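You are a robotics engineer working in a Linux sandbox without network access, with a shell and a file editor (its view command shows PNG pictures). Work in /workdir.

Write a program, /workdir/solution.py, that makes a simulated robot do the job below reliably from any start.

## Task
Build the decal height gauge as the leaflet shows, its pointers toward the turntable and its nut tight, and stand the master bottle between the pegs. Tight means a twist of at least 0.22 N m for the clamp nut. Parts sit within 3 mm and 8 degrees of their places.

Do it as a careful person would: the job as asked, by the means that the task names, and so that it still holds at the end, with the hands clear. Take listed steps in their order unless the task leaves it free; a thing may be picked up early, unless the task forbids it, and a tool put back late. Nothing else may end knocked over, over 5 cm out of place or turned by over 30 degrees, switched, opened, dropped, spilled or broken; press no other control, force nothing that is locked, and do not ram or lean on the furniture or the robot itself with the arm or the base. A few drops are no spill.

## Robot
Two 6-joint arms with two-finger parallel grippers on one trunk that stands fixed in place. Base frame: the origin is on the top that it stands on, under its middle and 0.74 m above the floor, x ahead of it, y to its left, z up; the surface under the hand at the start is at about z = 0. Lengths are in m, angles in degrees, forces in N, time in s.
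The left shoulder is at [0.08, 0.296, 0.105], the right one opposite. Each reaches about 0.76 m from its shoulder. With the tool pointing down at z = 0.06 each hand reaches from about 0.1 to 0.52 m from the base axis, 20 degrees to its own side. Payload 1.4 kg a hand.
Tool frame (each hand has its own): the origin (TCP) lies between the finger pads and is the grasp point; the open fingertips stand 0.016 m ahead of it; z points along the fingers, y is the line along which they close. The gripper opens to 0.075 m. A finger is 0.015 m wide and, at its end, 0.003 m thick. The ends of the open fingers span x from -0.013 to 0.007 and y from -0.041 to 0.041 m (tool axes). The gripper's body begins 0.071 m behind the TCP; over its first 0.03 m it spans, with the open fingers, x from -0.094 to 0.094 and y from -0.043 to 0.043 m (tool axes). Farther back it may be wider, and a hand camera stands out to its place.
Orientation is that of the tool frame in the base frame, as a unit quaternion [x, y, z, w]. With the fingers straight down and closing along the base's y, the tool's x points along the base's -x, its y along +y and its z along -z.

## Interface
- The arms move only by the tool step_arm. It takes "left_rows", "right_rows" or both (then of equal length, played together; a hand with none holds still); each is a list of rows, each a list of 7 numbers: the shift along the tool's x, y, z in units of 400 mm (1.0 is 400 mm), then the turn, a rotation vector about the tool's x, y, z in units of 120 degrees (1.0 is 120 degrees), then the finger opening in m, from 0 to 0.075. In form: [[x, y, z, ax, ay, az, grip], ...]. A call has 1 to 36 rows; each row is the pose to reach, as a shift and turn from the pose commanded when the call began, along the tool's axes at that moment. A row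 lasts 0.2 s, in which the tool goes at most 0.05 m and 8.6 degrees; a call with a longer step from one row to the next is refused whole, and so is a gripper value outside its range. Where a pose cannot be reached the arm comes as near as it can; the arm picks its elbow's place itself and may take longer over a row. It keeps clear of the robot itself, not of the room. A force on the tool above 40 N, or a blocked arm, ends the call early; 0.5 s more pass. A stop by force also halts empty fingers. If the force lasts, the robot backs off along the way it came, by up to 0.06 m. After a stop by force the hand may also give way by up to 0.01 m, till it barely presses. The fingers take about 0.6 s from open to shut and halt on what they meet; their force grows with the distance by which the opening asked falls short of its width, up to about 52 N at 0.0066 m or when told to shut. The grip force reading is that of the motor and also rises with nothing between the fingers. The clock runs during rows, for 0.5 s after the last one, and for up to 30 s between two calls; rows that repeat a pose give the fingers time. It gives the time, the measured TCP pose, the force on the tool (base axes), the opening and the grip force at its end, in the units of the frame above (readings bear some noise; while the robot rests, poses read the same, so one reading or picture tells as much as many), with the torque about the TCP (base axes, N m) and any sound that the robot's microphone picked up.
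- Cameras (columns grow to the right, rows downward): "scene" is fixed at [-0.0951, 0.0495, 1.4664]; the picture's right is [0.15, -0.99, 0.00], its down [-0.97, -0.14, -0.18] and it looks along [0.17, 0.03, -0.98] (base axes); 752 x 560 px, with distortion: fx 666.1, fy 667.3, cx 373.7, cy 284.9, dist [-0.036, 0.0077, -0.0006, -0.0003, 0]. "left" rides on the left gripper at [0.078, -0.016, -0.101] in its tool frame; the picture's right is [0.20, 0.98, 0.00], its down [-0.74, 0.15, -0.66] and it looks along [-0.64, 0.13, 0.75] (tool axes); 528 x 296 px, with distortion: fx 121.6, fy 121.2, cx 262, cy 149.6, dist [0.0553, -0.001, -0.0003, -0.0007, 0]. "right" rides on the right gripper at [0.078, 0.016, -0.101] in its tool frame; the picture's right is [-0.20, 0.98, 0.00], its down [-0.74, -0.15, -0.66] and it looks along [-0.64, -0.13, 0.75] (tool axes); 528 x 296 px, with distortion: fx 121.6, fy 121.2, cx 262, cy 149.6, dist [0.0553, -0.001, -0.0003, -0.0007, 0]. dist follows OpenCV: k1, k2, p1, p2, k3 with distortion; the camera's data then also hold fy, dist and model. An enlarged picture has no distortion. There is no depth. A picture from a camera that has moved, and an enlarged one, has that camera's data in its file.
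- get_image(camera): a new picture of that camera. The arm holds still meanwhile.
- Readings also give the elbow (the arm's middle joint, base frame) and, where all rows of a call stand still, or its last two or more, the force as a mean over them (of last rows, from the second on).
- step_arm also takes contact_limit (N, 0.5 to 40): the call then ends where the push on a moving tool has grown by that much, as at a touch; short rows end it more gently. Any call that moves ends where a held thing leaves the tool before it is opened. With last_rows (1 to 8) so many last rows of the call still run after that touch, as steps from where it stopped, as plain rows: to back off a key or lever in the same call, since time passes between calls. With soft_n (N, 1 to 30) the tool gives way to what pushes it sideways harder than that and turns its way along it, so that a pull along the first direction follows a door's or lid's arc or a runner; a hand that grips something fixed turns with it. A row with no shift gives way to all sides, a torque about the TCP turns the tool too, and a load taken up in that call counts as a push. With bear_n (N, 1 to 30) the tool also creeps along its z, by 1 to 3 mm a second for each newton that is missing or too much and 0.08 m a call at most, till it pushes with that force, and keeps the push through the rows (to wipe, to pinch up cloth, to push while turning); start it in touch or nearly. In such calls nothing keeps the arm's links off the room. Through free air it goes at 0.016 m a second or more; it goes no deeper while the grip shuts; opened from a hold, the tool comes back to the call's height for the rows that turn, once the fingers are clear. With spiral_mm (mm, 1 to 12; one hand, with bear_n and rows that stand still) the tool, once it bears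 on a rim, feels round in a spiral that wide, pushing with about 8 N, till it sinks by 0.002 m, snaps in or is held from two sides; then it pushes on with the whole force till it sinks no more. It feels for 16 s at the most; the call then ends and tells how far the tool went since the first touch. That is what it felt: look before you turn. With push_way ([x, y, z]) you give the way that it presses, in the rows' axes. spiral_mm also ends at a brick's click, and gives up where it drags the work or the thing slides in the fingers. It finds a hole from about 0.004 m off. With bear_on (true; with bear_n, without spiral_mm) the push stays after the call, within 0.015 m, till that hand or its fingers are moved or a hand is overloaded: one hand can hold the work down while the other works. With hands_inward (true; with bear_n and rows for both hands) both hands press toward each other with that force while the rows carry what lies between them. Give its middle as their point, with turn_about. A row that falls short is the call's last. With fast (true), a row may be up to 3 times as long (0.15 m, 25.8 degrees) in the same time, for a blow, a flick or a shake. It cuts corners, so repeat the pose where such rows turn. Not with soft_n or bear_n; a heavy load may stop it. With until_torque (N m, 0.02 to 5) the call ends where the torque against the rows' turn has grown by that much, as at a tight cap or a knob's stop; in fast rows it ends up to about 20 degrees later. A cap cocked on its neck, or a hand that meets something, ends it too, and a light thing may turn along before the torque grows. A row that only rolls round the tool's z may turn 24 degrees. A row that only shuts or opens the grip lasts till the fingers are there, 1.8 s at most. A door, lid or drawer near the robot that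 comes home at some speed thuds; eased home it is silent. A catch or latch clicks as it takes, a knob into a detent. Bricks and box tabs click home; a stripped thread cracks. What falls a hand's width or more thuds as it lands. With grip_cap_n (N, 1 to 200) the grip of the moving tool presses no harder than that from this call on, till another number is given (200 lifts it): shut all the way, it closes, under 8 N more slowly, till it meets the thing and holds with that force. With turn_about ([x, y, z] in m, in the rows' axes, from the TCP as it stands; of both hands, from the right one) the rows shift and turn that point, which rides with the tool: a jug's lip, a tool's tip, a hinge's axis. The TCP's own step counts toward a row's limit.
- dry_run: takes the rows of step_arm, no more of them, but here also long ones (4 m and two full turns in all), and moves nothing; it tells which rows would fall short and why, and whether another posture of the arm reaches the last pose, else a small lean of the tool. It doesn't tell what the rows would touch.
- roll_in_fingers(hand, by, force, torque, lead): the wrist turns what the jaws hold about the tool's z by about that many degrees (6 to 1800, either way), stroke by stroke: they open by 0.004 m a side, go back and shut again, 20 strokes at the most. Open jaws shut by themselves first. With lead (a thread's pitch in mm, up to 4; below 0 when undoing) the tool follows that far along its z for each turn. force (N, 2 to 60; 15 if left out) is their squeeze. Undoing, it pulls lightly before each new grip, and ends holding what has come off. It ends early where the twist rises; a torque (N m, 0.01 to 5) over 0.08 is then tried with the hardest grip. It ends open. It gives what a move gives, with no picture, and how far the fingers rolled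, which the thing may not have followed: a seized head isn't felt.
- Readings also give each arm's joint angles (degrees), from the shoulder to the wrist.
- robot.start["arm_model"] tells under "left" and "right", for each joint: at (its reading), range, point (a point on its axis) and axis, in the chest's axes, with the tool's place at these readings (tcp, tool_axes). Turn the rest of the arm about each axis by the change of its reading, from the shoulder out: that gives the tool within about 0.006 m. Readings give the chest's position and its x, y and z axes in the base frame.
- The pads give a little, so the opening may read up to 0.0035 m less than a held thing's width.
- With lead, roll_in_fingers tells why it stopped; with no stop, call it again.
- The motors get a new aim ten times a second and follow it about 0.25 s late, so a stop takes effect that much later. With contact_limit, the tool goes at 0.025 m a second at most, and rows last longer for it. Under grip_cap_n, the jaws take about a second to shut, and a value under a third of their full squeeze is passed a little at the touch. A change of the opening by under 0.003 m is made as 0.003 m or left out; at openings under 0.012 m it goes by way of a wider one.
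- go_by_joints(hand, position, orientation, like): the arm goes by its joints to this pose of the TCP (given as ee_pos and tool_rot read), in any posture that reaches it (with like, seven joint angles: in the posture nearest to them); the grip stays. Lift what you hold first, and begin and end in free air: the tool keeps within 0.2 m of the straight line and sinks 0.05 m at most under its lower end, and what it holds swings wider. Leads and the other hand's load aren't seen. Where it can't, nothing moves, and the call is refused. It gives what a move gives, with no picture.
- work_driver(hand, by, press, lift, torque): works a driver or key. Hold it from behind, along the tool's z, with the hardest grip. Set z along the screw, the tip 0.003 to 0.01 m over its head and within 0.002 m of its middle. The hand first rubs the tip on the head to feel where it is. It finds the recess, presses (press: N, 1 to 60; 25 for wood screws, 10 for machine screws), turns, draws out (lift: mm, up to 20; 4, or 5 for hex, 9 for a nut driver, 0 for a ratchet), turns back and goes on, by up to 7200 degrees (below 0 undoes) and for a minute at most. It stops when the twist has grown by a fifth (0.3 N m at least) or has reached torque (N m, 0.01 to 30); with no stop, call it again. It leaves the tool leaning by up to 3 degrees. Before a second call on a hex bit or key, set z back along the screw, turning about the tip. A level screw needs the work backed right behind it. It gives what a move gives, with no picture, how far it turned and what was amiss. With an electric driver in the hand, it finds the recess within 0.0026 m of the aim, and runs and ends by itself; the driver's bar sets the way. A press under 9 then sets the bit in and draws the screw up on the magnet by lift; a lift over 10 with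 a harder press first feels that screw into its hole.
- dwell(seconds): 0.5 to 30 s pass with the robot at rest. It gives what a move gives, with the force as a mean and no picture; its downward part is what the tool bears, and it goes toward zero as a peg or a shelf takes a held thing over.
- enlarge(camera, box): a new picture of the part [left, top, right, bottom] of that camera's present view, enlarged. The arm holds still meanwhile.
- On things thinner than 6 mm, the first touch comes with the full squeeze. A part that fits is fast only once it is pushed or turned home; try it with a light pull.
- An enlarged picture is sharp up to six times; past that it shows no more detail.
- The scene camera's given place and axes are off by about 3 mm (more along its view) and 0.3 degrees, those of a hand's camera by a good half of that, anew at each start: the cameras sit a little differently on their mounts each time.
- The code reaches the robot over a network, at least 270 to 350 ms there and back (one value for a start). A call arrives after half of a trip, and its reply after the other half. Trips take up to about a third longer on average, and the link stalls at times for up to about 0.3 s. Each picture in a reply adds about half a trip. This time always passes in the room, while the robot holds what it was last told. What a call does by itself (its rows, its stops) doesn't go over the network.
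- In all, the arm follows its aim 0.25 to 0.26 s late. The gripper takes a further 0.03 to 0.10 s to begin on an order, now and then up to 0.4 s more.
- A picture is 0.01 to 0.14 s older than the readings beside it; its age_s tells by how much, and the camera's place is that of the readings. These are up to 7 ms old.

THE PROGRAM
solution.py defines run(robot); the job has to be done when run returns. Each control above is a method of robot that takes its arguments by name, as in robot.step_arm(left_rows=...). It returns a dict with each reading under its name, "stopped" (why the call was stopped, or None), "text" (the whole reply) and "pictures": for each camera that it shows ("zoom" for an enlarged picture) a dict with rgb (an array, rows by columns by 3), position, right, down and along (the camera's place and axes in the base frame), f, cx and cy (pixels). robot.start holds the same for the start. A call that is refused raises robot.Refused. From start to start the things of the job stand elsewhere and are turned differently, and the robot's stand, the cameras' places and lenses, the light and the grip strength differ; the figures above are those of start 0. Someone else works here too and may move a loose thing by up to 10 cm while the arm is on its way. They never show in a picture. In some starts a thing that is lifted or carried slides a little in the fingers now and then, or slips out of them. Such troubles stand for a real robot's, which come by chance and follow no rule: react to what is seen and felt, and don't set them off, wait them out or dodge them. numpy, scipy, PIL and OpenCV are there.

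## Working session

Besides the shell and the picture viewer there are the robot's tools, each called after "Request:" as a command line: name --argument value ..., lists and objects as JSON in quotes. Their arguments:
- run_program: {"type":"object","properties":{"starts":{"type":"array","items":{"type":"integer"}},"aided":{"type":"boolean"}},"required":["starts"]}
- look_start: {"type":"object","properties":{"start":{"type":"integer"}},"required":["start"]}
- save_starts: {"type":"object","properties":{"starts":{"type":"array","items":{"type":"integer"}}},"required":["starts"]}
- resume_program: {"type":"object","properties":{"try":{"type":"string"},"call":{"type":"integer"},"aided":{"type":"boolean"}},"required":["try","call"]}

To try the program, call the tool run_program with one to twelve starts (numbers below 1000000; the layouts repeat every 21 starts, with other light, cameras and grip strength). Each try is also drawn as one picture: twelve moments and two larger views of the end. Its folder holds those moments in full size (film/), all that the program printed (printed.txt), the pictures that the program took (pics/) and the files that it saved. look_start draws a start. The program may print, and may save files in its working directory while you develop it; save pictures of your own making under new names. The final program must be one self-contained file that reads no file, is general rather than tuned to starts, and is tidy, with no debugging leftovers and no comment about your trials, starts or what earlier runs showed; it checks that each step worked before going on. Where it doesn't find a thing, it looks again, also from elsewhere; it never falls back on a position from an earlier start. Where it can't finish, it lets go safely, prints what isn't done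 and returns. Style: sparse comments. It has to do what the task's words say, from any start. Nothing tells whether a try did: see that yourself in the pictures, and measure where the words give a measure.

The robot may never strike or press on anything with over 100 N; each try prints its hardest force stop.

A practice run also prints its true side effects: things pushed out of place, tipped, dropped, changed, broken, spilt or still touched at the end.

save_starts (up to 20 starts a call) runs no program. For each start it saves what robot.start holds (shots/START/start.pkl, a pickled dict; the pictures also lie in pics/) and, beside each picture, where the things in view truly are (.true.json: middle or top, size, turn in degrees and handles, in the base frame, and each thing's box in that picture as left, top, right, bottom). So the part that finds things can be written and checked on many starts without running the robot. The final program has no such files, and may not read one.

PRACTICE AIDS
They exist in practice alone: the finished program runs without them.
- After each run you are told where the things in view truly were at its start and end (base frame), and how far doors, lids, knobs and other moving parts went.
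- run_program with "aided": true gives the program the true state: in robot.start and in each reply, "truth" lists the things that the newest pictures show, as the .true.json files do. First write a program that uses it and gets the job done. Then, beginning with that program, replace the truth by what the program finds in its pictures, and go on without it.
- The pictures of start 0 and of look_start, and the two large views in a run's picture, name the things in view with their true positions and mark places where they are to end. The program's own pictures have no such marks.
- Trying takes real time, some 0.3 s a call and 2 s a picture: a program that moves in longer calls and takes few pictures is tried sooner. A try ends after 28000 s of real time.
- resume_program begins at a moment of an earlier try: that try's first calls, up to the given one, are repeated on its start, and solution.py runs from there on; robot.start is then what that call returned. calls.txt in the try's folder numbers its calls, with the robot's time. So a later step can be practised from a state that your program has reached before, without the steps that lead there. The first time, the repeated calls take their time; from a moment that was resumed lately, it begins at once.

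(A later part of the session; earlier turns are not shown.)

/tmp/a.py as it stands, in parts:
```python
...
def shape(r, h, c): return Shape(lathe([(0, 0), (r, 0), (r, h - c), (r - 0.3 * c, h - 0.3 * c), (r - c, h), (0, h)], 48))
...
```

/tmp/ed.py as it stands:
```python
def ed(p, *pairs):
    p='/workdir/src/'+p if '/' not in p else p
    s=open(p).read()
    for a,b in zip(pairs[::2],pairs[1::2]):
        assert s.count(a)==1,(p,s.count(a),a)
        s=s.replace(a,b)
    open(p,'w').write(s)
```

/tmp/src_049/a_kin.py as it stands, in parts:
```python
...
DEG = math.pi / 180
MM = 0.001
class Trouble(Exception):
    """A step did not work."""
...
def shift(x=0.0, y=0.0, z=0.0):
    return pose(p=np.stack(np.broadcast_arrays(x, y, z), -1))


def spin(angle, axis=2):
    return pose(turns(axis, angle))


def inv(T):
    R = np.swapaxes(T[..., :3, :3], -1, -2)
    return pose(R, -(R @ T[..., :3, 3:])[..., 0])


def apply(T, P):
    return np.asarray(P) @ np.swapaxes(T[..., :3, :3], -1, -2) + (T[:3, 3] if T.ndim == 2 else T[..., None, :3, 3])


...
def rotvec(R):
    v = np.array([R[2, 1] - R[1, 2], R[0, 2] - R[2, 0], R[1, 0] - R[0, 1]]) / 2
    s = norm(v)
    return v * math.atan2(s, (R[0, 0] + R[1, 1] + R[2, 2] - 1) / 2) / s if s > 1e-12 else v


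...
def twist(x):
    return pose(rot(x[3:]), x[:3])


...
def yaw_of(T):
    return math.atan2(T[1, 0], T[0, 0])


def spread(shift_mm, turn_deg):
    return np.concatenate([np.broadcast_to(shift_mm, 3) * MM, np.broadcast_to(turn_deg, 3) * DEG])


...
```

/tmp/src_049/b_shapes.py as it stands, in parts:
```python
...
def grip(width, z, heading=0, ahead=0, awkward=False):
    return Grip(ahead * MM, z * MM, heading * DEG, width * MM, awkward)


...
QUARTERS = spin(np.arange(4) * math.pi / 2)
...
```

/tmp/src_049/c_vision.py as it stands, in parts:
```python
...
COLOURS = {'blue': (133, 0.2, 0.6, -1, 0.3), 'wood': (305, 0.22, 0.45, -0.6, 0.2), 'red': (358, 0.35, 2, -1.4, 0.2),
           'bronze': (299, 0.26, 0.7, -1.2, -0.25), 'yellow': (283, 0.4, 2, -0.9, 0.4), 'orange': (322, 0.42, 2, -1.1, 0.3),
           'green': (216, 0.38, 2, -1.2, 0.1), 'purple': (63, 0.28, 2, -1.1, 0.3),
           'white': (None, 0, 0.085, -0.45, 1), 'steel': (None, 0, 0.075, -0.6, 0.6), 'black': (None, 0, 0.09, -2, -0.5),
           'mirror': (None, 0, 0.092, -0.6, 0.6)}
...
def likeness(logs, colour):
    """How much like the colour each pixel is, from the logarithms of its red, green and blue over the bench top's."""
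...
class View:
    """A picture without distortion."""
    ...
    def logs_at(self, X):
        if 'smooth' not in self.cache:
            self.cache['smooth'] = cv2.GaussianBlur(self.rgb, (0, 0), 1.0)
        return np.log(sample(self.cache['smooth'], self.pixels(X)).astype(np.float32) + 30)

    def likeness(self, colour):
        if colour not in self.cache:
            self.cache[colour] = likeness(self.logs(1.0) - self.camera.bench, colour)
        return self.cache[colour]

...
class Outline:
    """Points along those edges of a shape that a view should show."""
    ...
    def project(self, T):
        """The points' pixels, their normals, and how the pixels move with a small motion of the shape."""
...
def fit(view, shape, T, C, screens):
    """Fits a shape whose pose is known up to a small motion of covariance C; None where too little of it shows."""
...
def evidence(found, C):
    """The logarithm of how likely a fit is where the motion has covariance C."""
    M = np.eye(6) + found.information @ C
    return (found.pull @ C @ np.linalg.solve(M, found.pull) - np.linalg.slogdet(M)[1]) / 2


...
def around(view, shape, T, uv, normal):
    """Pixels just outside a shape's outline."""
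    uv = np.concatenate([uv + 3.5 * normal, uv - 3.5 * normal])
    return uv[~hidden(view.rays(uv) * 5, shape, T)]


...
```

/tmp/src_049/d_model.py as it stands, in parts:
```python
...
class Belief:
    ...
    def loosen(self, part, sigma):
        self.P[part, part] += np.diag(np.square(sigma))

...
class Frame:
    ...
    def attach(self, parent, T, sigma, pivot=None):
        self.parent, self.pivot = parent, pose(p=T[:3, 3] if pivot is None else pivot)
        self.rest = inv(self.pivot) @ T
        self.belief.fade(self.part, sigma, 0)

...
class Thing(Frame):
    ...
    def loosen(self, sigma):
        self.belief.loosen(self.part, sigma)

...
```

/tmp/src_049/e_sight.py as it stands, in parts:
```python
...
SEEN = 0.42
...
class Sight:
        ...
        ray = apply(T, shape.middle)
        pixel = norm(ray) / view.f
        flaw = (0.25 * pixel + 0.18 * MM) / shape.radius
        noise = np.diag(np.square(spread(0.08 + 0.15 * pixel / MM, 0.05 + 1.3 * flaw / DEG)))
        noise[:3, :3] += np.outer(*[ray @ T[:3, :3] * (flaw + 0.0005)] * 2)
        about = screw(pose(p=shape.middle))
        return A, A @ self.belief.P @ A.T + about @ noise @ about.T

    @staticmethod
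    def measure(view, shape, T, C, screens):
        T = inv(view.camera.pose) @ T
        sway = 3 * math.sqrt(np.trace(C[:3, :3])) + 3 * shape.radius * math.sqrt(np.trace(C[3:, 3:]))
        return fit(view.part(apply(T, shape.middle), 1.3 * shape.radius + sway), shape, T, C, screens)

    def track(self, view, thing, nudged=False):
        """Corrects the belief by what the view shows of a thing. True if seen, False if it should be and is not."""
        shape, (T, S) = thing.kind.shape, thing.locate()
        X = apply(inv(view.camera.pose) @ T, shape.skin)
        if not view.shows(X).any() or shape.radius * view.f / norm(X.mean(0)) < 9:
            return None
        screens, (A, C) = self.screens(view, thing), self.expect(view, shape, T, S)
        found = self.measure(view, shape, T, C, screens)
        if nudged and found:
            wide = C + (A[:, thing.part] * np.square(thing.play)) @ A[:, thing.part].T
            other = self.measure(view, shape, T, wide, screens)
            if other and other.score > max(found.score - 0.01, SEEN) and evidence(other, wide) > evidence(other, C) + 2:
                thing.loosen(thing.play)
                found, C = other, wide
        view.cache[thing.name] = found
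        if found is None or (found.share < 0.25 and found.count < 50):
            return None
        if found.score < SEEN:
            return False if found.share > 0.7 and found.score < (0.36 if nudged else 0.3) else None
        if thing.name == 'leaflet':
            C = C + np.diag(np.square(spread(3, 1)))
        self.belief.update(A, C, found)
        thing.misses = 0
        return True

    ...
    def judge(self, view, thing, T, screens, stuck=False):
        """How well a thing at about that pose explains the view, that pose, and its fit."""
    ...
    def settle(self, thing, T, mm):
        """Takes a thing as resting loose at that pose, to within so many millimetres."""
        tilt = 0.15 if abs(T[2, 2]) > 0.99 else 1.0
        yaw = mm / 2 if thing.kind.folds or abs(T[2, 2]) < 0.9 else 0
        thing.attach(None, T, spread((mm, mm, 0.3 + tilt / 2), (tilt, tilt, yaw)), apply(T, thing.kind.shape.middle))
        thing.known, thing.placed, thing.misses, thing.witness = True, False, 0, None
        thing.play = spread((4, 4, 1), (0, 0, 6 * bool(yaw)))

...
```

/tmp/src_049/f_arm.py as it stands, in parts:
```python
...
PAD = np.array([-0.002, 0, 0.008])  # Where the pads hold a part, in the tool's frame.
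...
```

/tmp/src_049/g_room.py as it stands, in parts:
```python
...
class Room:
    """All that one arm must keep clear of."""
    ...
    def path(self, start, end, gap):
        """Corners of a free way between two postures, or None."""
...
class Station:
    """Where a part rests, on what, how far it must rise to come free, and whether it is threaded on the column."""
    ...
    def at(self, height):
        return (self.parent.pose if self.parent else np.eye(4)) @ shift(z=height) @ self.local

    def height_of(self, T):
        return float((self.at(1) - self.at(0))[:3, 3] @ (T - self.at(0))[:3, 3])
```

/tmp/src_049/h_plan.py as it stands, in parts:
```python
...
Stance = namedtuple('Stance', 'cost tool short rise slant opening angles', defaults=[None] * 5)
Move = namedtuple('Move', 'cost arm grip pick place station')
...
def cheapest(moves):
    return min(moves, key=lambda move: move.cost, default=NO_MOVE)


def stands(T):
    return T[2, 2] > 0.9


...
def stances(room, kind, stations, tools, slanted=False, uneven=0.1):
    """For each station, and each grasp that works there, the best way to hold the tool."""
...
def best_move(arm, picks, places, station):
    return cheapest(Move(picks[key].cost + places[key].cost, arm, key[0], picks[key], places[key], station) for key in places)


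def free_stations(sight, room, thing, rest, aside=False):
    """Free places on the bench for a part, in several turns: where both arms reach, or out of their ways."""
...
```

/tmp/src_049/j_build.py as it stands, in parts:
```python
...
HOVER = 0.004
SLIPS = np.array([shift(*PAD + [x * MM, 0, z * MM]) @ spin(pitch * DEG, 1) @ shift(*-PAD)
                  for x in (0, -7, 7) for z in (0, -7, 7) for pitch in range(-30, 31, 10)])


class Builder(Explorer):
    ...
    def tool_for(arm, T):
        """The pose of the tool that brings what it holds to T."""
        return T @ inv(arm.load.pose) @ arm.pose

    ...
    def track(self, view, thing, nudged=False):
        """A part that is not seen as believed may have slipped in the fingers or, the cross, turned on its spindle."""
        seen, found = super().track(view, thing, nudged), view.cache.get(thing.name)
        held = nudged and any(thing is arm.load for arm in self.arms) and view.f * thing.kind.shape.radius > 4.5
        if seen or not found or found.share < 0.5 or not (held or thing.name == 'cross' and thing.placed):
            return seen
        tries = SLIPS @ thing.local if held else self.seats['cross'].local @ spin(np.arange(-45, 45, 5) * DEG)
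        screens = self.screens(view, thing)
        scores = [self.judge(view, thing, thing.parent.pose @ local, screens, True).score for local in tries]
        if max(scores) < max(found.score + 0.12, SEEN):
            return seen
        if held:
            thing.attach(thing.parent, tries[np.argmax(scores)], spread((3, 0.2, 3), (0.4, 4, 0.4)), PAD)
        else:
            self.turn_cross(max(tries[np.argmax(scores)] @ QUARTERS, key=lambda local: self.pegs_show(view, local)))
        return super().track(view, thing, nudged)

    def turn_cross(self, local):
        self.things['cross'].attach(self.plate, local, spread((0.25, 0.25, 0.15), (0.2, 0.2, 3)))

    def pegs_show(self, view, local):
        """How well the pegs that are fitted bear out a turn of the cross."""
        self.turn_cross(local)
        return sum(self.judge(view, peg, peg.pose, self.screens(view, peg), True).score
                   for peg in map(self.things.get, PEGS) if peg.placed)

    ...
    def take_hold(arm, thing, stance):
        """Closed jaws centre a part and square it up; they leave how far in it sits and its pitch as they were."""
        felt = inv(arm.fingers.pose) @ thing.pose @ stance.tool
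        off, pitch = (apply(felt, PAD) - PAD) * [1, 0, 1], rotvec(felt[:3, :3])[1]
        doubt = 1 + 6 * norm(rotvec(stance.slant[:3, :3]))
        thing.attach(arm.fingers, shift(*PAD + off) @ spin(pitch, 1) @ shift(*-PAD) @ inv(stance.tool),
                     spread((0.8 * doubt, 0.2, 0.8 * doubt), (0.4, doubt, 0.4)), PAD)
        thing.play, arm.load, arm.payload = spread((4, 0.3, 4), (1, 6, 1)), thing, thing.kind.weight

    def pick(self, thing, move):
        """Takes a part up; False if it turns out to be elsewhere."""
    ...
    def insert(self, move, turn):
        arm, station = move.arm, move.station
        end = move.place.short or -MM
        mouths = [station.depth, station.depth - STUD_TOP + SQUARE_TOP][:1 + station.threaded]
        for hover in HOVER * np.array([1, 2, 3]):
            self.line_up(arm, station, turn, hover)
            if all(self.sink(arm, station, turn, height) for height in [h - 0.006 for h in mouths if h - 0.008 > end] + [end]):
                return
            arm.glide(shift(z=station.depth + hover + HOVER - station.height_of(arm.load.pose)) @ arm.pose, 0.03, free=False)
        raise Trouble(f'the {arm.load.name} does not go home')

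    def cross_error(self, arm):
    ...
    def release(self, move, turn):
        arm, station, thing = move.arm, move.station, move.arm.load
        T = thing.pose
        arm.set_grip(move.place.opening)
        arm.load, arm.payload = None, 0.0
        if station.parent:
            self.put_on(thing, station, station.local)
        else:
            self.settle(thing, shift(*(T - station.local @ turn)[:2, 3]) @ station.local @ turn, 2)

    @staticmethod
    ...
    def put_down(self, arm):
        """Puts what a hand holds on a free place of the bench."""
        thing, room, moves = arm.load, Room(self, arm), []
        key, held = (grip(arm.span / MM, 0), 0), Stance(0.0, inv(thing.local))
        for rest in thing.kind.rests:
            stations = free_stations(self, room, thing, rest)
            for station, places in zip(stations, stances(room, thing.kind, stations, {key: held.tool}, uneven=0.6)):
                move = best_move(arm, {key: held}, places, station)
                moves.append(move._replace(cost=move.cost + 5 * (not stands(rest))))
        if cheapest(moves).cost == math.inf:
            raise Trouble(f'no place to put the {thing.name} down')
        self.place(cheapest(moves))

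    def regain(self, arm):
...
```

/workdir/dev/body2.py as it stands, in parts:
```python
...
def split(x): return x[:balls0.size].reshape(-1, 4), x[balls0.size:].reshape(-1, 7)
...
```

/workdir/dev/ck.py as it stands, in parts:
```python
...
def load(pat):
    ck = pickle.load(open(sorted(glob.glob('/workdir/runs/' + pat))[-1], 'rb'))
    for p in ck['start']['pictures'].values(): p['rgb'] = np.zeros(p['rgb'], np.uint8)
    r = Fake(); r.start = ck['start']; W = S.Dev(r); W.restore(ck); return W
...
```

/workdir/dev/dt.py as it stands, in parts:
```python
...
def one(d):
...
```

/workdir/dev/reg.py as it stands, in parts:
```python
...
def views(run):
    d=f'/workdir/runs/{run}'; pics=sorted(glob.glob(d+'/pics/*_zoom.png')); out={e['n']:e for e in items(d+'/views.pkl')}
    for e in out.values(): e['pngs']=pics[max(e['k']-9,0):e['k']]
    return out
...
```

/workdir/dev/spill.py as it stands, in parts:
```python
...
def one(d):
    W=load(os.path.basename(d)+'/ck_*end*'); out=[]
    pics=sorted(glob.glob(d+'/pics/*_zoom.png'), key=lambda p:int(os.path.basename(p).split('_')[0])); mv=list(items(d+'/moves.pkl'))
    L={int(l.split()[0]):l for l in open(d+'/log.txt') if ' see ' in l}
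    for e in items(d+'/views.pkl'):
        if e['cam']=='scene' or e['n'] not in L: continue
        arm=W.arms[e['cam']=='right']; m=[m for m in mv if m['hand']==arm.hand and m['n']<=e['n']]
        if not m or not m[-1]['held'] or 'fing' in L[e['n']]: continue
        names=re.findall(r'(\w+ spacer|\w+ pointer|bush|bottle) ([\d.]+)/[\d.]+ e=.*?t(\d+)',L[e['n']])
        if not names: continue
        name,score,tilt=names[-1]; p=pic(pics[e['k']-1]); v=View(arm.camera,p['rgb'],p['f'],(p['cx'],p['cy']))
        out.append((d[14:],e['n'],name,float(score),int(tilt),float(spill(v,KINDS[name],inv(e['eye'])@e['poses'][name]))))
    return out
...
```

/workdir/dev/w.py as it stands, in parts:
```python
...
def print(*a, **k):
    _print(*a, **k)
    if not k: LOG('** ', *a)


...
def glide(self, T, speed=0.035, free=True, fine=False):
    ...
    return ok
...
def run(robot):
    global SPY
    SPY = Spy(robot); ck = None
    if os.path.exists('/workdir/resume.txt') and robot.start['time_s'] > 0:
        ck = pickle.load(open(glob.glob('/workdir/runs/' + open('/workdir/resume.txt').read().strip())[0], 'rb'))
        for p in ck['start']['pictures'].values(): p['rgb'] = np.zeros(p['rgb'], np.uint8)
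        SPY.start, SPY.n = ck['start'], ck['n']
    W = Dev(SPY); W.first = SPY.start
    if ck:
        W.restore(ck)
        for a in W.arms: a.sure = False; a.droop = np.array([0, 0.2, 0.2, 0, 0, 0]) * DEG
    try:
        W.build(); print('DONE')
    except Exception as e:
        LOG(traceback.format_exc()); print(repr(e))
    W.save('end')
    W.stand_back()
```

```bash
cd /workdir; cat > /tmp/e4.py <<'EOF'
import sys; sys.path.insert(0,'/tmp')
from ed import ed
ed('e_sight.py', """    def track(self, view, thing, nudged=False):
""", """    @staticmethod
    def spill(view, kind, T):
        \"\"\"What a pose loses in score for the thing's hue showing just outside its outline.\"\"\"
        if COLOURS[kind.colour][0] is None or view.camera.bench is None:
            return 0.0
        T = inv(view.camera.pose) @ T
        rays = view.rays(around(view, kind.shape, T, *Outline(view, kind.shape, T).project(T)[:2]))
        return likeness(view.logs_at(rays[None]) - view.camera.bench, kind.colour).mean() / 2 if len(rays) else 0.0

    def track(self, view, thing, nudged=False):
""", """            if other and other.score > max(found.score - 0.01, SEEN) and evidence(other, wide) > evidence(other, C) + 2:
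                thing.loosen(thing.play)
                found, C = other, wide
""", """            if other and other.score > SEEN and evidence(other, wide) > evidence(other, C) + 2:
                near, far = (one.score - self.spill(view, thing.kind, T @ twist(one.motion)) for one in (found, other))
                if far > near - 0.01:
                    thing.loosen(thing.play)
                    found, C = other, wide
""")
ed('j_build.py', """SLIPS = np.array([shift(*PAD + [x * MM, 0, z * MM]) @ spin(pitch * DEG, 1) @ shift(*-PAD)
                  for x in (0, -7, 7) for z in (0, -7, 7) for pitch in range(-30, 31, 10)])

""", """

def slip(x, z, pitch):
    \"\"\"A motion between shut jaws, in the tool's frame.\"\"\"
    return shift(*PAD + [x, 0, z]) @ spin(pitch, 1) @ shift(*-PAD)


def nearest_slip(motion):
    return slip(*(apply(motion, PAD) - PAD)[::2], rotvec(motion[:3, :3])[1])


SLIPS = np.array([slip(x * MM, z * MM, pitch * DEG) for x in (0, -7, 7) for z in (0, -7, 7) for pitch in range(-30, 31, 10)])

""", """        if seen or not found or found.share < 0.5 or not (held or thing.name == 'cross' and thing.placed):
            return seen
        tries = SLIPS @ thing.local if held else self.seats['cross'].local @ spin(np.arange(-45, 45, 5) * DEG)
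        screens = self.screens(view, thing)
        scores = [self.judge(view, thing, thing.parent.pose @ local, screens, True).score for local in tries]
        if max(scores) < max(found.score + 0.12, SEEN):
            return seen
        if held:
            thing.attach(thing.parent, tries[np.argmax(scores)], spread((3, 0.2, 3), (0.4, 4, 0.4)), PAD)
        else:
            self.turn_cross(max(tries[np.argmax(scores)] @ QUARTERS, key=lambda local: self.pegs_show(view, local)))
        return super().track(view, thing, nudged)
""", """        if not found or found.share < 0.5 or not (held or thing.name == 'cross' and thing.placed):
            return seen
        spill = self.spill(view, thing.kind, thing.pose)
        if seen and spill < 0.07:
            return seen
        tries = SLIPS @ thing.local if held else self.seats['cross'].local @ spin(np.arange(-45, 45, 5) * DEG)
        screens, best, least = self.screens(view, thing), None, max(found.score - spill + 0.12, SEEN)
        for local in tries:
            sighting = self.judge(view, thing, thing.parent.pose @ local, screens, True)
            if sighting.score > least:
                fitted = local @ twist(sighting.fit.motion)
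                score = sighting.score - self.spill(view, thing.kind, thing.parent.pose @ fitted)
                if score > least:
                    best, least = fitted if held else local, score
        if best is None:
            return seen
        if held:
            thing.attach(thing.parent, nearest_slip(best @ inv(thing.local)) @ thing.local, spread((2, 0.2, 2), (0.4, 2, 0.4)), PAD)
        else:
            self.turn_cross(max(best @ QUARTERS, key=lambda local: self.pegs_show(view, local)))
        return super().track(view, thing, nudged)
""", """        felt = inv(arm.fingers.pose) @ thing.pose @ stance.tool
        off, pitch = (apply(felt, PAD) - PAD) * [1, 0, 1], rotvec(felt[:3, :3])[1]
        doubt""", """        doubt""", """shift(*PAD + off) @ spin(pitch, 1) @ shift(*-PAD) @ inv(stance.tool),
""", """nearest_slip(inv(arm.fingers.pose) @ thing.pose @ stance.tool) @ inv(stance.tool),
""", """                return
            arm.glide(shift(z=station.depth + hover + HOVER - station.height_of(arm.load.pose)) @ arm.pose, 0.03, free=False)
""", """                return
            height = station.height_of(arm.load.pose)
            if station.threaded and 0.003 < height < mouths[1] - 0.008:
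                # It is on the square, and binds only because the fingers hold it askew.
                arm.glide(self.tool_for(arm, station.at(height + 0.002) @ turn), 0.03, free=False)
                return
            arm.glide(shift(z=station.depth + hover + HOVER - height) @ arm.pose, 0.03, free=False)
""", """            self.settle(thing, shift(*(T - station.local @ turn)[:2, 3]) @ station.local @ turn, 2)
""", """            self.settle(thing, shift(*(T - station.local)[:2, 3]) @ station.local @ spin(yaw_of(turn)), 2)
""", """        \"\"\"Puts what a hand holds on a free place of the bench.\"\"\"
        thing, room, moves = arm.load, Room(self, arm), []
        key, held = (grip(arm.span / MM, 0), 0), Stance(0.0, inv(thing.local))
        for rest in thing.kind.rests:
            stations = free_stations(self, room, thing, rest)
            for station, places in zip(stations, stances(room, thing.kind, stations, {key: held.tool}, uneven=0.6)):
                move = best_move(arm, {key: held}, places, station)
                moves.append(move._replace(cost=move.cost + 5 * (not stands(rest))))
        if cheapest(moves).cost == math.inf:
            raise Trouble(f'no place to put the {thing.name} down')
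        self.place(cheapest(moves))
""", """        \"\"\"Puts what a hand holds on a free place of the bench; if need be, a low part on one edge.\"\"\"
        thing, kind, room, moves = arm.load, arm.load.kind, Room(self, arm), []
        key, held = (grip(arm.span / MM, 0), 0), Stance(0.0, inv(thing.local))
        pitches = (-8, 8, -16, 16, -26, 26) if kind.height < 2 * kind.grips[0].width else ()
        for rest, pitch in [(rest, 0) for rest in kind.rests] + [(np.eye(4), pitch) for pitch in pitches]:
            tool, stations = held.tool @ slip(0, 0, pitch * DEG), free_stations(self, room, thing, rest)
            dip = max(0.0, -apply(tool @ thing.local, kind.shape.a)[:, 2].min()) if pitch else 0.0
            for station, places in zip(stations, stances(room, kind, stations, {key: tool}, uneven=0.6)):
                for place in places.values():
                    cost = place.cost + 5 * (not stands(rest)) + abs(pitch) / 2
                    moves.append(Move(cost, arm, key[0], held, place._replace(short=dip), Station(station.local, None, dip)))
        if not moves:
            raise Trouble(f'no place to put the {thing.name} down')
        self.place(cheapest(moves))
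""")
EOF
python /tmp/e4.py; python build.py dev/w.py; grep -n "def yaw_of" -A3 src/a_kin.py; cd dev; cat > rep55.py <<'EOF'
from ck import *
import json, cv2, types, sys, time
def pic(path):
    d = json.load(open(path[:-4] + '.json')); d['rgb'] = cv2.imread(path)[..., ::-1].copy(); return d
def items(p):
    with open(p,'rb') as f:
        while True:
            try: yield pickle.load(f)
            except Exception: return
np.set_printoptions(precision=1)
W=load('049_start2055/ck_*end*'); arm=W.arms[0]
W.place=lambda m: print('put down', m.cost, m.place.short, m.place.rise, m.station.local[:3,3], rotvec((m.place.tool@inv(m.pick.tool))[:3,:3])/DEG)
t0=time.time(); W.put_down(arm); print(time.time()-t0)
for run,name,ns in (('049_start2055','green pointer',(374,378,380,389,391,393,402,404,406)),('042_start2021','yellow pointer',(334,336))):
  d='/workdir/runs/'+run
  pics=sorted(glob.glob(d+'/pics/*_zoom.png'), key=lambda p:int(os.path.basename(p).split('_')[0])); mv=list(items(d+'/moves.pkl'))
  V={e['n']:e for e in items(d+'/views.pkl')}
  for n in ns:
   for start in (0,'true'):
    W=load(run+'/ck_*'+name.replace(' ','_')+'*'); t=W.things[name]
    e=V[n]; arm=W.arms[e['cam']=='right']; p=pic(pics[e['k']-1]); v=View(arm.camera,p['rgb'],p['f'],(p['cx'],p['cy']))
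    for a in W.arms:
        m=[m for m in mv if m['hand']==a.hand and m['n']<=n]; a.q=m[-1]['q']
    fing=e['arms'][0 if e['cam']=='left' else 1][0]; arm.gap=e['arms'][e['cam']=='right'][1]; local=inv(fing)@e['poses'][name]
    tt=[x['tilt'] for x in e['truth'] if x['name']==name][0]
    def tilt(L): return math.degrees(math.acos((fing@L)[2,2]))
    if start:
        if tt>2: continue
        local=min((slip(0,0,a*DEG)@local for a in range(-20,21)),key=tilt)
    t.attach(arm.fingers,local,spread((0.8,0.2,0.8),(0.4,1,0.4)),PAD); t.play=spread((4,0.3,4),(1,6,1)); arm.load=t
    t0=time.time(); s=W.track(v,t,True)
    print(run[9:],n,start,'true tilt',tt,'before %.1f after %.1f'%(tilt(local),tilt(t.local)),s,'%.2f'%v.cache[name].score,'spill %.2f'%W.spill(v,t.kind,t.pose),'%.1fs'%(time.time()-t0))
EOF
OMP_NUM_THREADS=1 PYTHONPATH=.:$PYTHONPATH timeout 560 python rep55.py
```

```text
93:def yaw_of(T):
94-    return math.atan2(T[1, 0], T[0, 0])
95-
96-
put down 4.7629838593446765 0.002622956941953949 0.02 [0.2 0.  0. ] [ 0.4 -8.   0. ]
2.6645684242248535
2055 374 0 true tilt 1 before 11.8 after 0.5 True 0.60 spill 0.00 1.5s
2055 374 true true tilt 1 before 0.4 after 0.4 True 0.55 spill 0.01 0.0s
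2055 378 0 true tilt 11 before 0.3 after 12.6 True 0.55 spill 0.00 2.5s
2055 380 0 true tilt 11 before 0.0 after 12.7 True 0.51 spill 0.00 2.5s
2055 389 0 true tilt 17 before 9.4 after 9.2 True 0.68 spill 0.09 1.3s
2055 391 0 true tilt 8 before 0.3 after 8.4 True 0.59 spill 0.00 2.2s
2055 393 0 true tilt 7 before 0.2 after 8.3 True 0.59 spill 0.00 2.2s
2055 402 0 true tilt 15 before 8.4 after 16.1 True 0.71 spill 0.00 1.5s
2055 404 0 true tilt 6 before 0.7 after 6.9 True 0.64 spill 0.00 2.6s
2055 406 0 true tilt 6 before 0.6 after 7.1 True 0.59 spill 0.00 2.5s
2021 334 0 true tilt 0 before 11.2 after 20.1 True 0.81 spill 0.07 1.2s
2021 334 true true tilt 0 before 0.3 after 0.1 True 0.68 spill 0.01 0.0s
2021 336 0 true tilt 11 before 0.4 after 11.0 True 0.84 spill 0.01 1.9s
```

```bash
cd /workdir; ls; ls runs | tail -15; wc -l src/*.py; grep -n "^STOP" solution.py; ls runs/049_start2055 | head -50
```

```text
build.py
dev
pics
runs
shots
solution.py
src
start0
045_start2041
045_start2042
045_start2043
046_start2043
047_start2022
048_start2039
049_start2044
049_start2046
049_start2047
049_start2048
049_start2049
049_start2051
049_start2052
049_start2053
049_start2055
   146 src/a_kin.py
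   181 src/b_shapes.py
   342 src/c_vision.py
   208 src/d_model.py
   282 src/e_sight.py
   178 src/f_arm.py
   159 src/g_room.py
   210 src/h_plan.py
   216 src/i_job.py
   453 src/j_build.py
   135 src/k_nut.py
  2510 total
2514:STOP = None
calls.txt
ck_0066_bush.pkl
ck_0090_bearing.pkl
ck_0115_cross.pkl
ck_0141_peg_1.pkl
ck_0166_peg_2.pkl
ck_0192_peg_3.pkl
ck_0216_peg_4.pkl
ck_0240_column.pkl
ck_0271_yellow_spacer.pkl
ck_0295_yellow_pointer.pkl
ck_0317_green_spacer.pkl
ck_0339_green_pointer.pkl
ck_0415_end.pkl
film
film.png
log.txt
moves.pkl
ov
pics
printed.txt
solution.py
views.pkl
```

```bash
cd /workdir; python build.py dev/w.py; echo '049_start2055/ck_0339*' > resume.txt; cat dev/w.py | head -80; cat build.py
```

```text
import os, pickle, glob, time, traceback, types
STOP = None
KN = {'bronze bush': 'bush', 'thrust bearing': 'bearing', 'turntable cross': 'cross', 'centring peg': 'peg', 'square column': 'column',
      'thick washer': 'washer', 'clamp nut': 'nut', 'master bottle': 'bottle'}
np.set_printoptions(precision=1, suppress=True, linewidth=200)


class Spy:
    k = 0

    def __init__(self, robot):
        self.r, self.start, self.Refused, self.n, self.t, self.truth = robot, robot.start, robot.Refused, 0, robot.start['time_s'], None

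    def __getattr__(self, name):
        def call(**kw):
            self.n += 1
            r = getattr(self.r, name)(**kw)
            self.t = r.get('time_s', self.t)
            if r.get('pictures'): self.truth = r.get('truth'); self.k += 1
            odd = [l for l in r['text'].split('\n') if 'sound' in l.lower() or 'reach' in l or 'heard' in l]
            if r.get('stopped') or odd: LOG('  !!', name, r.get('stopped'), odd)
            return r
        return call


def LOG(*a):
    with open('log.txt', 'a') as f: print(f'{SPY.n:4d} {SPY.t:6.1f}', *a, file=f)


_print = print
def print(*a, **k):
    _print(*a, **k)
    if not k: LOG('** ', *a)


def overlay(W, view):
    im = np.ascontiguousarray(view.rgb[..., ::-1]); eye = inv(view.camera.pose)
    for t in W.known():
        f = view.cache.get(t.name)
        if f is None: continue
        o = Outline(view, t.kind.shape, eye @ t.pose, W.screens(view, t))
        for p in view.pixels(apply(eye @ t.pose, o.P))[::2]:
            cv2.circle(im, tuple(np.round(p * 16).astype(int).tolist()), 6, (0, 255, 255) if f.score >= SEEN else (0, 0, 255), -1, cv2.LINE_AA, 4)
    return im


class Dev(Fitter):
    def twist_on(self, arm):
        r = arm.reply; n = inv(self.home.at(0)) @ arm.pose @ shift(*PAD); tw = Fitter.twist_on(arm)
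        LOG(f'  nut h {self.home.height_of(self.things["nut"].pose) * 1000:.2f} pad', n[:3, 3] * 1000, f'yaw {math.atan2(n[1, 1], n[0, 1]) / DEG:.1f} gap {arm.gap * 1000:.1f} tw {tw:.2f}')
        return tw

    def clamp(self):
        self.save('clamp'); LOG('== clamp'); super().clamp()

    def frames(self):
        out = {'scene': self.scene, **self.things}
        for a in self.arms: out.update({a.hand + 'root': a.root, a.hand + 'cam': a.camera, a.hand + 'fing': a.fingers, a.hand: a})
        return out

    def save(self, tag):
        F = self.frames(); names = {id(v): k for k, v in F.items()}; st = {}
        for k, f in F.items():
            d = {n: v for n, v in vars(f).items() if n not in ('belief', 'robot', 'other', 'kind', 'cached', 'camera', 'fingers', 'root', 'reply')}
            for n in ('parent', 'load'):
                if d.get(n) is not None: d[n] = names[id(d[n])]
            st[k] = d
        start = {k: v for k, v in self.first.items() if k != 'pictures'}
        start['pictures'] = {k: {**p, 'rgb': p['rgb'].shape} for k, p in self.first['pictures'].items()}
        pickle.dump(dict(st=st, tight=self.tight, x=self.belief.x, P=self.belief.P.astype(np.float64), start=start, n=SPY.n), open(f'ck_{SPY.n:04d}_{tag.replace(" ", "_")}.pkl', 'wb'))

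    def restore(self, ck):
        self.tight = ck.get('tight', False); F = self.frames(); self.belief.x, self.belief.P = ck['x'], ck['P']
        for k, d in ck['st'].items():
            for n, v in d.items():
                if n in ('low', 'high', 'ball_links', 'ball_places', 'radii'): continue
                setattr(F[k], n, F[v] if n in ('parent', 'load') and v is not None else v)

    def true_pose(self, thing):
        best = None
import glob,sys
parts=[]
for f in sorted(glob.glob('/workdir/src/[a-z]_*.py'))+sys.argv[1:]:
    s=open(f).read()
    if '# ---\n' in s: s=s.split('# ---\n',1)[1]
    parts.append(s.strip('\n'))
open('/workdir/solution.py','w').write('\n\n\n'.join(parts)+'\n')
```

```bash
cd /workdir; cat src/e_sight.py
```

```text
from d_model import *
# ---
STACK = [f'{colour} {part}' for colour in SPACERS for part in ('spacer', 'pointer')]
PEGS = [f'peg {k + 1}' for k in range(4)]
ORDER = ['bush', 'bearing', 'cross', *PEGS, 'column', *STACK, 'washer', 'nut', 'bottle']
FIXTURES = ['plate', 'leaflet', 'rack', 'holder']
STORES = {'rack': KINDS['peg'], 'holder': KINDS['column']}
SEEN = 0.42
BENCH = np.array([(-0.6, -0.44), (0.61, 0.37)])  # Its top, seen from the plate that is screwed to it.


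Sighting = namedtuple('Sighting', 'score pose fit')


class Sight:
    """Finds things in pictures and keeps track of them."""

    def __init__(self, robot, make_arm):
        self.robot, self.belief, self.dice = robot, Belief(), np.random.default_rng(0)
        self.arms = [make_arm(self.belief, hand, robot) for hand in SIDE]
        self.scene = Camera(self.belief, 'scene', None, robot.start['pictures']['scene'], np.eye(4),
                            spread((3, 3, 6), 0.3))
        self.things = {name: Thing(self.belief, name, name.rstrip(' 1234')) for name in FIXTURES + ORDER}
        self.plate = self.things['plate']

    def known(self):
        return [thing for thing in self.things.values() if thing.known]

    def screens(self, view, but=None, posed=None):
        shapes = [(thing.kind.shape, thing.pose) for thing in self.known() if thing is not but and not thing.misses]
        balls = [POST]
        for arm in self.arms:
            own = arm.camera is view.camera
            shapes += [pair for pair in arm.finger_poses() if pair[0] is not but or not own] + [(PALM, arm.pose)] * own
            balls.append(np.c_[arm.balls(arm.frames), arm.radii - 0.017 * own][(arm.ball_links < 5) | (not own)])
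        balls, eye = np.concatenate(balls), inv(view.camera.pose)
        return Screens([(shape, eye @ T) for shape, T in shapes], apply(eye, balls[:, :3]), balls[:, 3])

    def photo(self, camera, box):
        picture = self.robot.enlarge(camera=camera.name, box=[float(edge) for edge in box])['pictures']['zoom']
        return View(camera, picture['rgb'], picture['f'], (picture['cx'], picture['cy']))

    def panorama(self, camera):
        tile = camera.size / 2.6
        corners = [(camera.size - tile) * [i, j] / 2 for j in range(3) for i in range(3)]
        return stitch([self.photo(camera, [*corner, *corner + tile]) for corner in corners])

    def expect(self, view, shape, T, S):
        """How the corrections move a shape in the view, and the covariance of what a fit of it will find."""
        eye, S_eye = view.camera.locate()
        A, T = screw(inv(T)) @ (S - S_eye), inv(eye) @ T
        ray = apply(T, shape.middle)
        pixel = norm(ray) / view.f
        flaw = (0.25 * pixel + 0.18 * MM) / shape.radius
        noise = np.diag(np.square(spread(0.08 + 0.15 * pixel / MM, 0.05 + 1.3 * flaw / DEG)))
        noise[:3, :3] += np.outer(*[ray @ T[:3, :3] * (flaw + 0.0005)] * 2)
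        about = screw(pose(p=shape.middle))
        return A, A @ self.belief.P @ A.T + about @ noise @ about.T

    @staticmethod
    def measure(view, shape, T, C, screens):
        T = inv(view.camera.pose) @ T
        sway = 3 * math.sqrt(np.trace(C[:3, :3])) + 3 * shape.radius * math.sqrt(np.trace(C[3:, 3:]))
        return fit(view.part(apply(T, shape.middle), 1.3 * shape.radius + sway), shape, T, C, screens)

    @staticmethod
    def spill(view, kind, T):
        """What a pose loses in score for the thing's hue showing just outside its outline."""
        if COLOURS[kind.colour][0] is None or view.camera.bench is None:
            return 0.0
        T = inv(view.camera.pose) @ T
        rays = view.rays(around(view, kind.shape, T, *Outline(view, kind.shape, T).project(T)[:2]))
        return likeness(view.logs_at(rays[None]) - view.camera.bench, kind.colour).mean() / 2 if len(rays) else 0.0

    def track(self, view, thing, nudged=False):
        """Corrects the belief by what the view shows of a thing. True if seen, False if it should be and is not."""
        shape, (T, S) = thing.kind.shape, thing.locate()
        X = apply(inv(view.camera.pose) @ T, shape.skin)
        if not view.shows(X).any() or shape.radius * view.f / norm(X.mean(0)) < 9:
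            return None
        screens, (A, C) = self.screens(view, thing), self.expect(view, shape, T, S)
        found = self.measure(view, shape, T, C, screens)
        if nudged and found:
            wide = C + (A[:, thing.part] * np.square(thing.play)) @ A[:, thing.part].T
            other = self.measure(view, shape, T, wide, screens)
            if other and other.score > SEEN and evidence(other, wide) > evidence(other, C) + 2:
                near, far = (one.score - self.spill(view, thing.kind, T @ twist(one.motion)) for one in (found, other))
                if far > near - 0.01:
                    thing.loosen(thing.play)
                    found, C = other, wide
        view.cache[thing.name] = found
        if found is None or (found.share < 0.25 and found.count < 50):
            return None
        if found.score < SEEN:
            return False if found.share > 0.7 and found.score < (0.36 if nudged else 0.3) else None
        if thing.name == 'leaflet':
            C = C + np.diag(np.square(spread(3, 1)))
        self.belief.update(A, C, found)
        thing.misses = 0
        return True

    def track_fingers(self, view, arm):
        for shape, T in arm.finger_poses():
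            A, C = self.expect(view, shape, T, arm.fingers.locate()[1])
            C += np.diag(np.square(spread((0.3, 0.5, 0.3), 0.4)))
            found = self.measure(view, shape, T, C, self.screens(view, shape))
            view.cache[shape] = found
            if found and found.score > 0.3:
                self.belief.update(A, C, found)

    def register(self, view, arm):
        """Corrects an arm whose camera is degrees off, too far for single things to be tracked."""
        view, (eye, S) = view.shrunk(view.f / 240), view.camera.locate()
        things = [thing for thing in self.known() if not thing.misses and thing is not arm.load]
        poses = inv(eye) @ np.array([thing.pose for thing in things])
        patches = Patches(view, [(Outline(view, thing.kind.shape, T, self.screens(view, thing)), T)
                                 for thing, T in zip(things, poses)])
        if len(patches.X) < 3:
            return
        A = screw(inv(eye)) @ (self.plate.locate()[1] - S)
        C = A @ self.belief.P @ A.T
        wide = C + (A[:, arm.zeros] * np.square(arm.ZEROS)) @ A[:, arm.zeros].T
        (motion, score), (other, wide_score) = patches.best(C, self.dice), patches.best(wide, self.dice)
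        gains = np.bincount(patches.owners, patches.scores(other) - patches.scores(motion), len(things))
        gains = np.minimum(gains, [99 if thing.name in ('plate', 'rack', 'holder') else 2.5 for thing in things])
        if min(wide_score - score, gains.sum()) > 6:
            self.belief.loosen(arm.zeros, arm.ZEROS)
            motion, C = other, wide
        if np.trace(C[3:, 3:]) > DEG ** 2:
            self.belief.update(A, C, Fit(motion, patches.information, patches.information @ motion, 1, 1, 1))

    def track_all(self, view, focus=()):
        """Tracks all that the view shows; tells for each thing in focus whether it was seen."""
        if view.camera.parent and view.f < 2.9 * view.camera.focal[0] and self.plate.known:
            self.register(view, view.camera.parent)
        for thing in sorted(self.known(), key=lambda thing: (thing is not self.plate, -thing.kind.shape.radius)):
            seen = None if thing in focus or thing.misses else self.track(view, thing)
            ray = thing.middle - view.camera.pose[:3, 3]
            if seen is False and thing.witness is not None:
                thing.refuted.append(thing.middle)
                thing.known = False
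            elif seen is False and thing.name in ORDER and thing.parent is None:
                thing.misses = int(view.camera is self.scene or norm(ray) < 0.2)
            elif seen and thing.witness is not None and norm(np.cross(thing.middle - thing.witness, ray)) > 0.1 * norm(ray):
                thing.witness = None
        return [self.track(view, thing, True) for thing in focus]

    def on_bench(self, points, border=0.0):
        if not self.plate.known:
            return np.ones(points.shape[:-1], bool)
        xy = apply(inv(self.plate.pose), points)[..., :2]
        return ((xy > BENCH[0] + border) & (xy < BENCH[1] - border)).all(-1)

    def learn_bench(self, view):
        """Takes the commonest colour of the top ahead of the robot as the camera's colour of the bench."""
        points = ground((0.28, 0), (0.26, 0.5), 0.015, 0).reshape(-1, 3)
        X = apply(inv(view.camera.pose), points[self.on_bench(points, 0.03)])
        X = X[view.shows(X)]
        X = X[~self.screens(view).hide(X)] if len(X) else X
        if len(X) > 150:
            logs = view.logs_at(X[None])[0]
            tints = logs[:, ::2] - logs[:, 1:2]
            alike = norm(tints[::8, None] - tints) < 0.03
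            greenish = (tints[::8] < 0.02).all(1) & (logs[::8, 1] > np.percentile(logs[:, 1], 90) - 0.7)
            view.camera.bench = np.median(logs[alike[(alike.sum(1) * greenish).argmax()]], 0)

    def floor_under(self, thing, rest, point):
        """The height at which a thing rests that stands or lies there; the rack has holes for the pegs."""
        for name, height in (('rack', 3 * MM if thing.name in PEGS and rest[2, 2] > 0.9 else 14 * MM), ('plate', 12 * MM)):
            under = self.things[name]
            if under.known and clearance(point * [1, 1, 0] + [0, 0, MM], under.pose, under.kind.solids) < 0:
                return height
        return 0.0

    def crowded(self, thing, T):
        """Whether the thing would stand within another one."""
        shape = thing.kind.shape
        points = apply(T, shape.middle + 0.8 * (shape.skin - shape.middle))
        return any((clearance(points, other.pose, other.kind.solids) < -MM).mean() > 0.12 for other in self.known()
                   if other is not thing and not other.misses and STORES.get(other.name) is not thing.kind)

    def seeds(self, view, thing, height, screens, near, reach):
        """Places at that height where a patch of the thing's colour shows."""
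        size = thing.kind.spot_size
        points = ground(near, (reach + size,) * 2, size / 5, height)
        X = apply(inv(view.camera.pose), points)
        image = likeness(view.logs_at(X) - view.camera.bench, thing.kind.colour) * view.shows(X)
        image = cv2.GaussianBlur(image, (0, 0), 2.8)
        beside = [cv2.warpAffine(image, np.c_[np.eye(2), 11 * turns(2, k * math.pi / 4)[:2, 0]], image.shape[::-1],
                                 borderMode=cv2.BORDER_REPLICATE) for k in range(8)]
        patches = image - np.sort(beside, 0)[-3]
        peaks = (patches > 0.1) & (patches >= cv2.dilate(patches, np.ones((9, 9))))
        points, X, patches = points[peaks], X[peaks], patches[peaks]
        free = self.on_bench(points, -0.01 - 0.2 * height) & (size * view.f > 7 * norm(X))
        free[free] = ~screens.hide(X[free])
        for other in self.known():
            if other is not thing and other.name in ORDER and not other.misses:
                free &= clearance(points, other.pose, other.kind.solids) > 0
        return points[free][np.argsort(-patches[free])]

    def guesses(self, view, thing, rest, screens, near, reach):
        kind, eye = thing.kind, view.camera.pose
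        middle = apply(rest, kind.spot if rest[2, 2] > 0.9 else kind.shape.middle)
        folds = kind.folds if abs(rest[2, 2]) > 0.9 else 1
        corners = apply(rest, kind.shape.a) - middle
        span = norm(corners[:, :2]).max()
        for point in self.seeds(view, thing, middle[2], screens, near, reach)[:12 if folds == 1 else 32]:
            X, slack = apply(inv(eye), point), max(0.6 * kind.spot_size, min(0.6 * span, 0.05))
            part = view.part(X, 1.1 * norm(corners).max() + slack, 400)
            scale = part.f / norm(X)
            count = math.ceil(min(span * scale * 1.2, 90) / folds) if folds else 1
            tries = []
            for yaw in np.arange(count) / count * 2 * math.pi / max(folds, 1):
                stand = spin(yaw) @ shift(*-middle) @ rest
                score, moved_by = slide_fit(part, kind, inv(eye) @ shift(*point) @ stand, int(slack * scale + 4))
                tries.append((score, yaw, tuple(moved_by), stand))
            for score, yaw, moved_by, stand in sorted(tries, reverse=True)[:3]:
                ray = eye[:3, :3] @ part.rays(part.pixels(X) + moved_by)
                height = middle[2] + self.floor_under(thing, rest, point)
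                yield score, shift(*eye[:3, 3] + ray * (height - eye[2, 3]) / ray[2]) @ stand

    def judge(self, view, thing, T, screens, stuck=False):
        """How well a thing at about that pose explains the view, that pose, and its fit."""
        shape, (eye, S) = thing.kind.shape, view.camera.locate()
        middle, skew = apply(T, shape.middle), math.sqrt(np.trace(S[3:] @ self.belief.P @ S[3:].T) / 3)
        C = np.diag(np.square(spread((1, 1, 2), 5) if stuck else spread((3, 3, 0.1), (skew / DEG, skew / DEG, 5))))
        C[:3, :3] += np.outer(*[skew * (middle - eye[:3, 3])] * 2)
        about = screw(inv(T) @ shift(*middle))
        part = view.part(apply(inv(eye), middle), 1.3 * shape.radius + 0.012, 500)
        found = fit(part, shape, inv(eye) @ T, about @ C @ about.T, screens)
        if found is None or found.share < 0.4 or sum(norm(middle - place) < 0.015 for place in thing.refuted) > 1:
            return Sighting(0.0, T, found)
        fitted = T @ twist(found.motion)
        skin = facing(shape, inv(eye) @ fitted)
        skin = skin[view.shows(skin) & ~screens.hide(skin)]
        if len(skin) < 8 or (self.crowded(thing, fitted) and not stuck) or not self.on_bench(middle, -0.01):
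            return Sighting(0.0, T, found)
        colour = likeness(view.logs_at(skin[None]) - view.camera.bench, thing.kind.colour).mean()
        return Sighting(found.score * min(1.0, 0.4 + colour) * min(1.0, 0.45 + 0.65 * found.share) * (colour > 0.25), T, found)

    def search(self, view, thing, rests, near=(0.2, 0), reach=0.85):
        screens = self.screens(view, thing)
        guesses = [guess for rest in rests for guess in self.guesses(view, thing, rest, screens, near, reach)]
        judged = [self.judge(view, thing, T, screens) for score, T in sorted(guesses, key=lambda pair: -pair[0])[:12]]
        return max(judged, key=lambda sighting: sighting.score, default=Sighting(0.0, None, None))

    def settle(self, thing, T, mm):
        """Takes a thing as resting loose at that pose, to within so many millimetres."""
        tilt = 0.15 if abs(T[2, 2]) > 0.99 else 1.0
        yaw = mm / 2 if thing.kind.folds or abs(T[2, 2]) < 0.9 else 0
        thing.attach(None, T, spread((mm, mm, 0.3 + tilt / 2), (tilt, tilt, yaw)), apply(T, thing.kind.shape.middle))
        thing.known, thing.placed, thing.misses, thing.witness = True, False, 0, None
        thing.play = spread((4, 4, 1), (0, 0, 6 * bool(yaw)))

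    def way_round(self, view, T):
        """The plate's outline fits both ways round. 1 if its spindle and socket bear a pose out, -1 if its half turn."""
        C, screens = np.diag(np.square(spread(1.5, 0.5))), self.screens(view, self.plate)
        fits = [self.measure(view, POSTS, T @ spin(turn), C, screens) for turn in (0, math.pi)]
        same, turned = ((found.score - 0.35) * found.share if found else 0.0 for found in fits)
        return np.sign(same - turned) * (abs(same - turned) > 0.2 and max(same, turned) > 0.02)

    def find(self, view, thing, lying, near=(0.2, 0), reach=0.85):
        """Searches a view for a thing and takes it in; tells how clearly it shows."""
        best = self.search(view, thing, thing.kind.rests[:1], near, reach)
        if lying and best.score < 0.6 and thing.kind.rests[1:]:
            other = self.search(view, thing, thing.kind.rests[1:], near, reach)
            best = other if other.score > max(best.score + 0.08, lying) else best
        way = best.score > 0.48 and (thing is not self.plate or self.way_round(view, best.pose @ twist(best.fit.motion)))
        if not way:
            return 0.0
        self.settle(thing, best.pose, 30)
        self.belief.update(*self.expect(view, thing.kind.shape, *thing.locate()), best.fit)
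        if way < 0:
            thing.rest = thing.rest @ spin(math.pi)
        for other in self.known() if thing.name in FIXTURES else ():
            if other.name in ORDER and other.parent is None and clearance(other.middle, thing.pose, thing.kind.solids) < 0.01:
                other.known = False
        return best.score


def ground(near, reach, cell, height):
    return np.stack(np.meshgrid(*[c + np.arange(-r, r, cell) for c, r in zip(near, reach)], [height]), -1)[:, :, 0]
```

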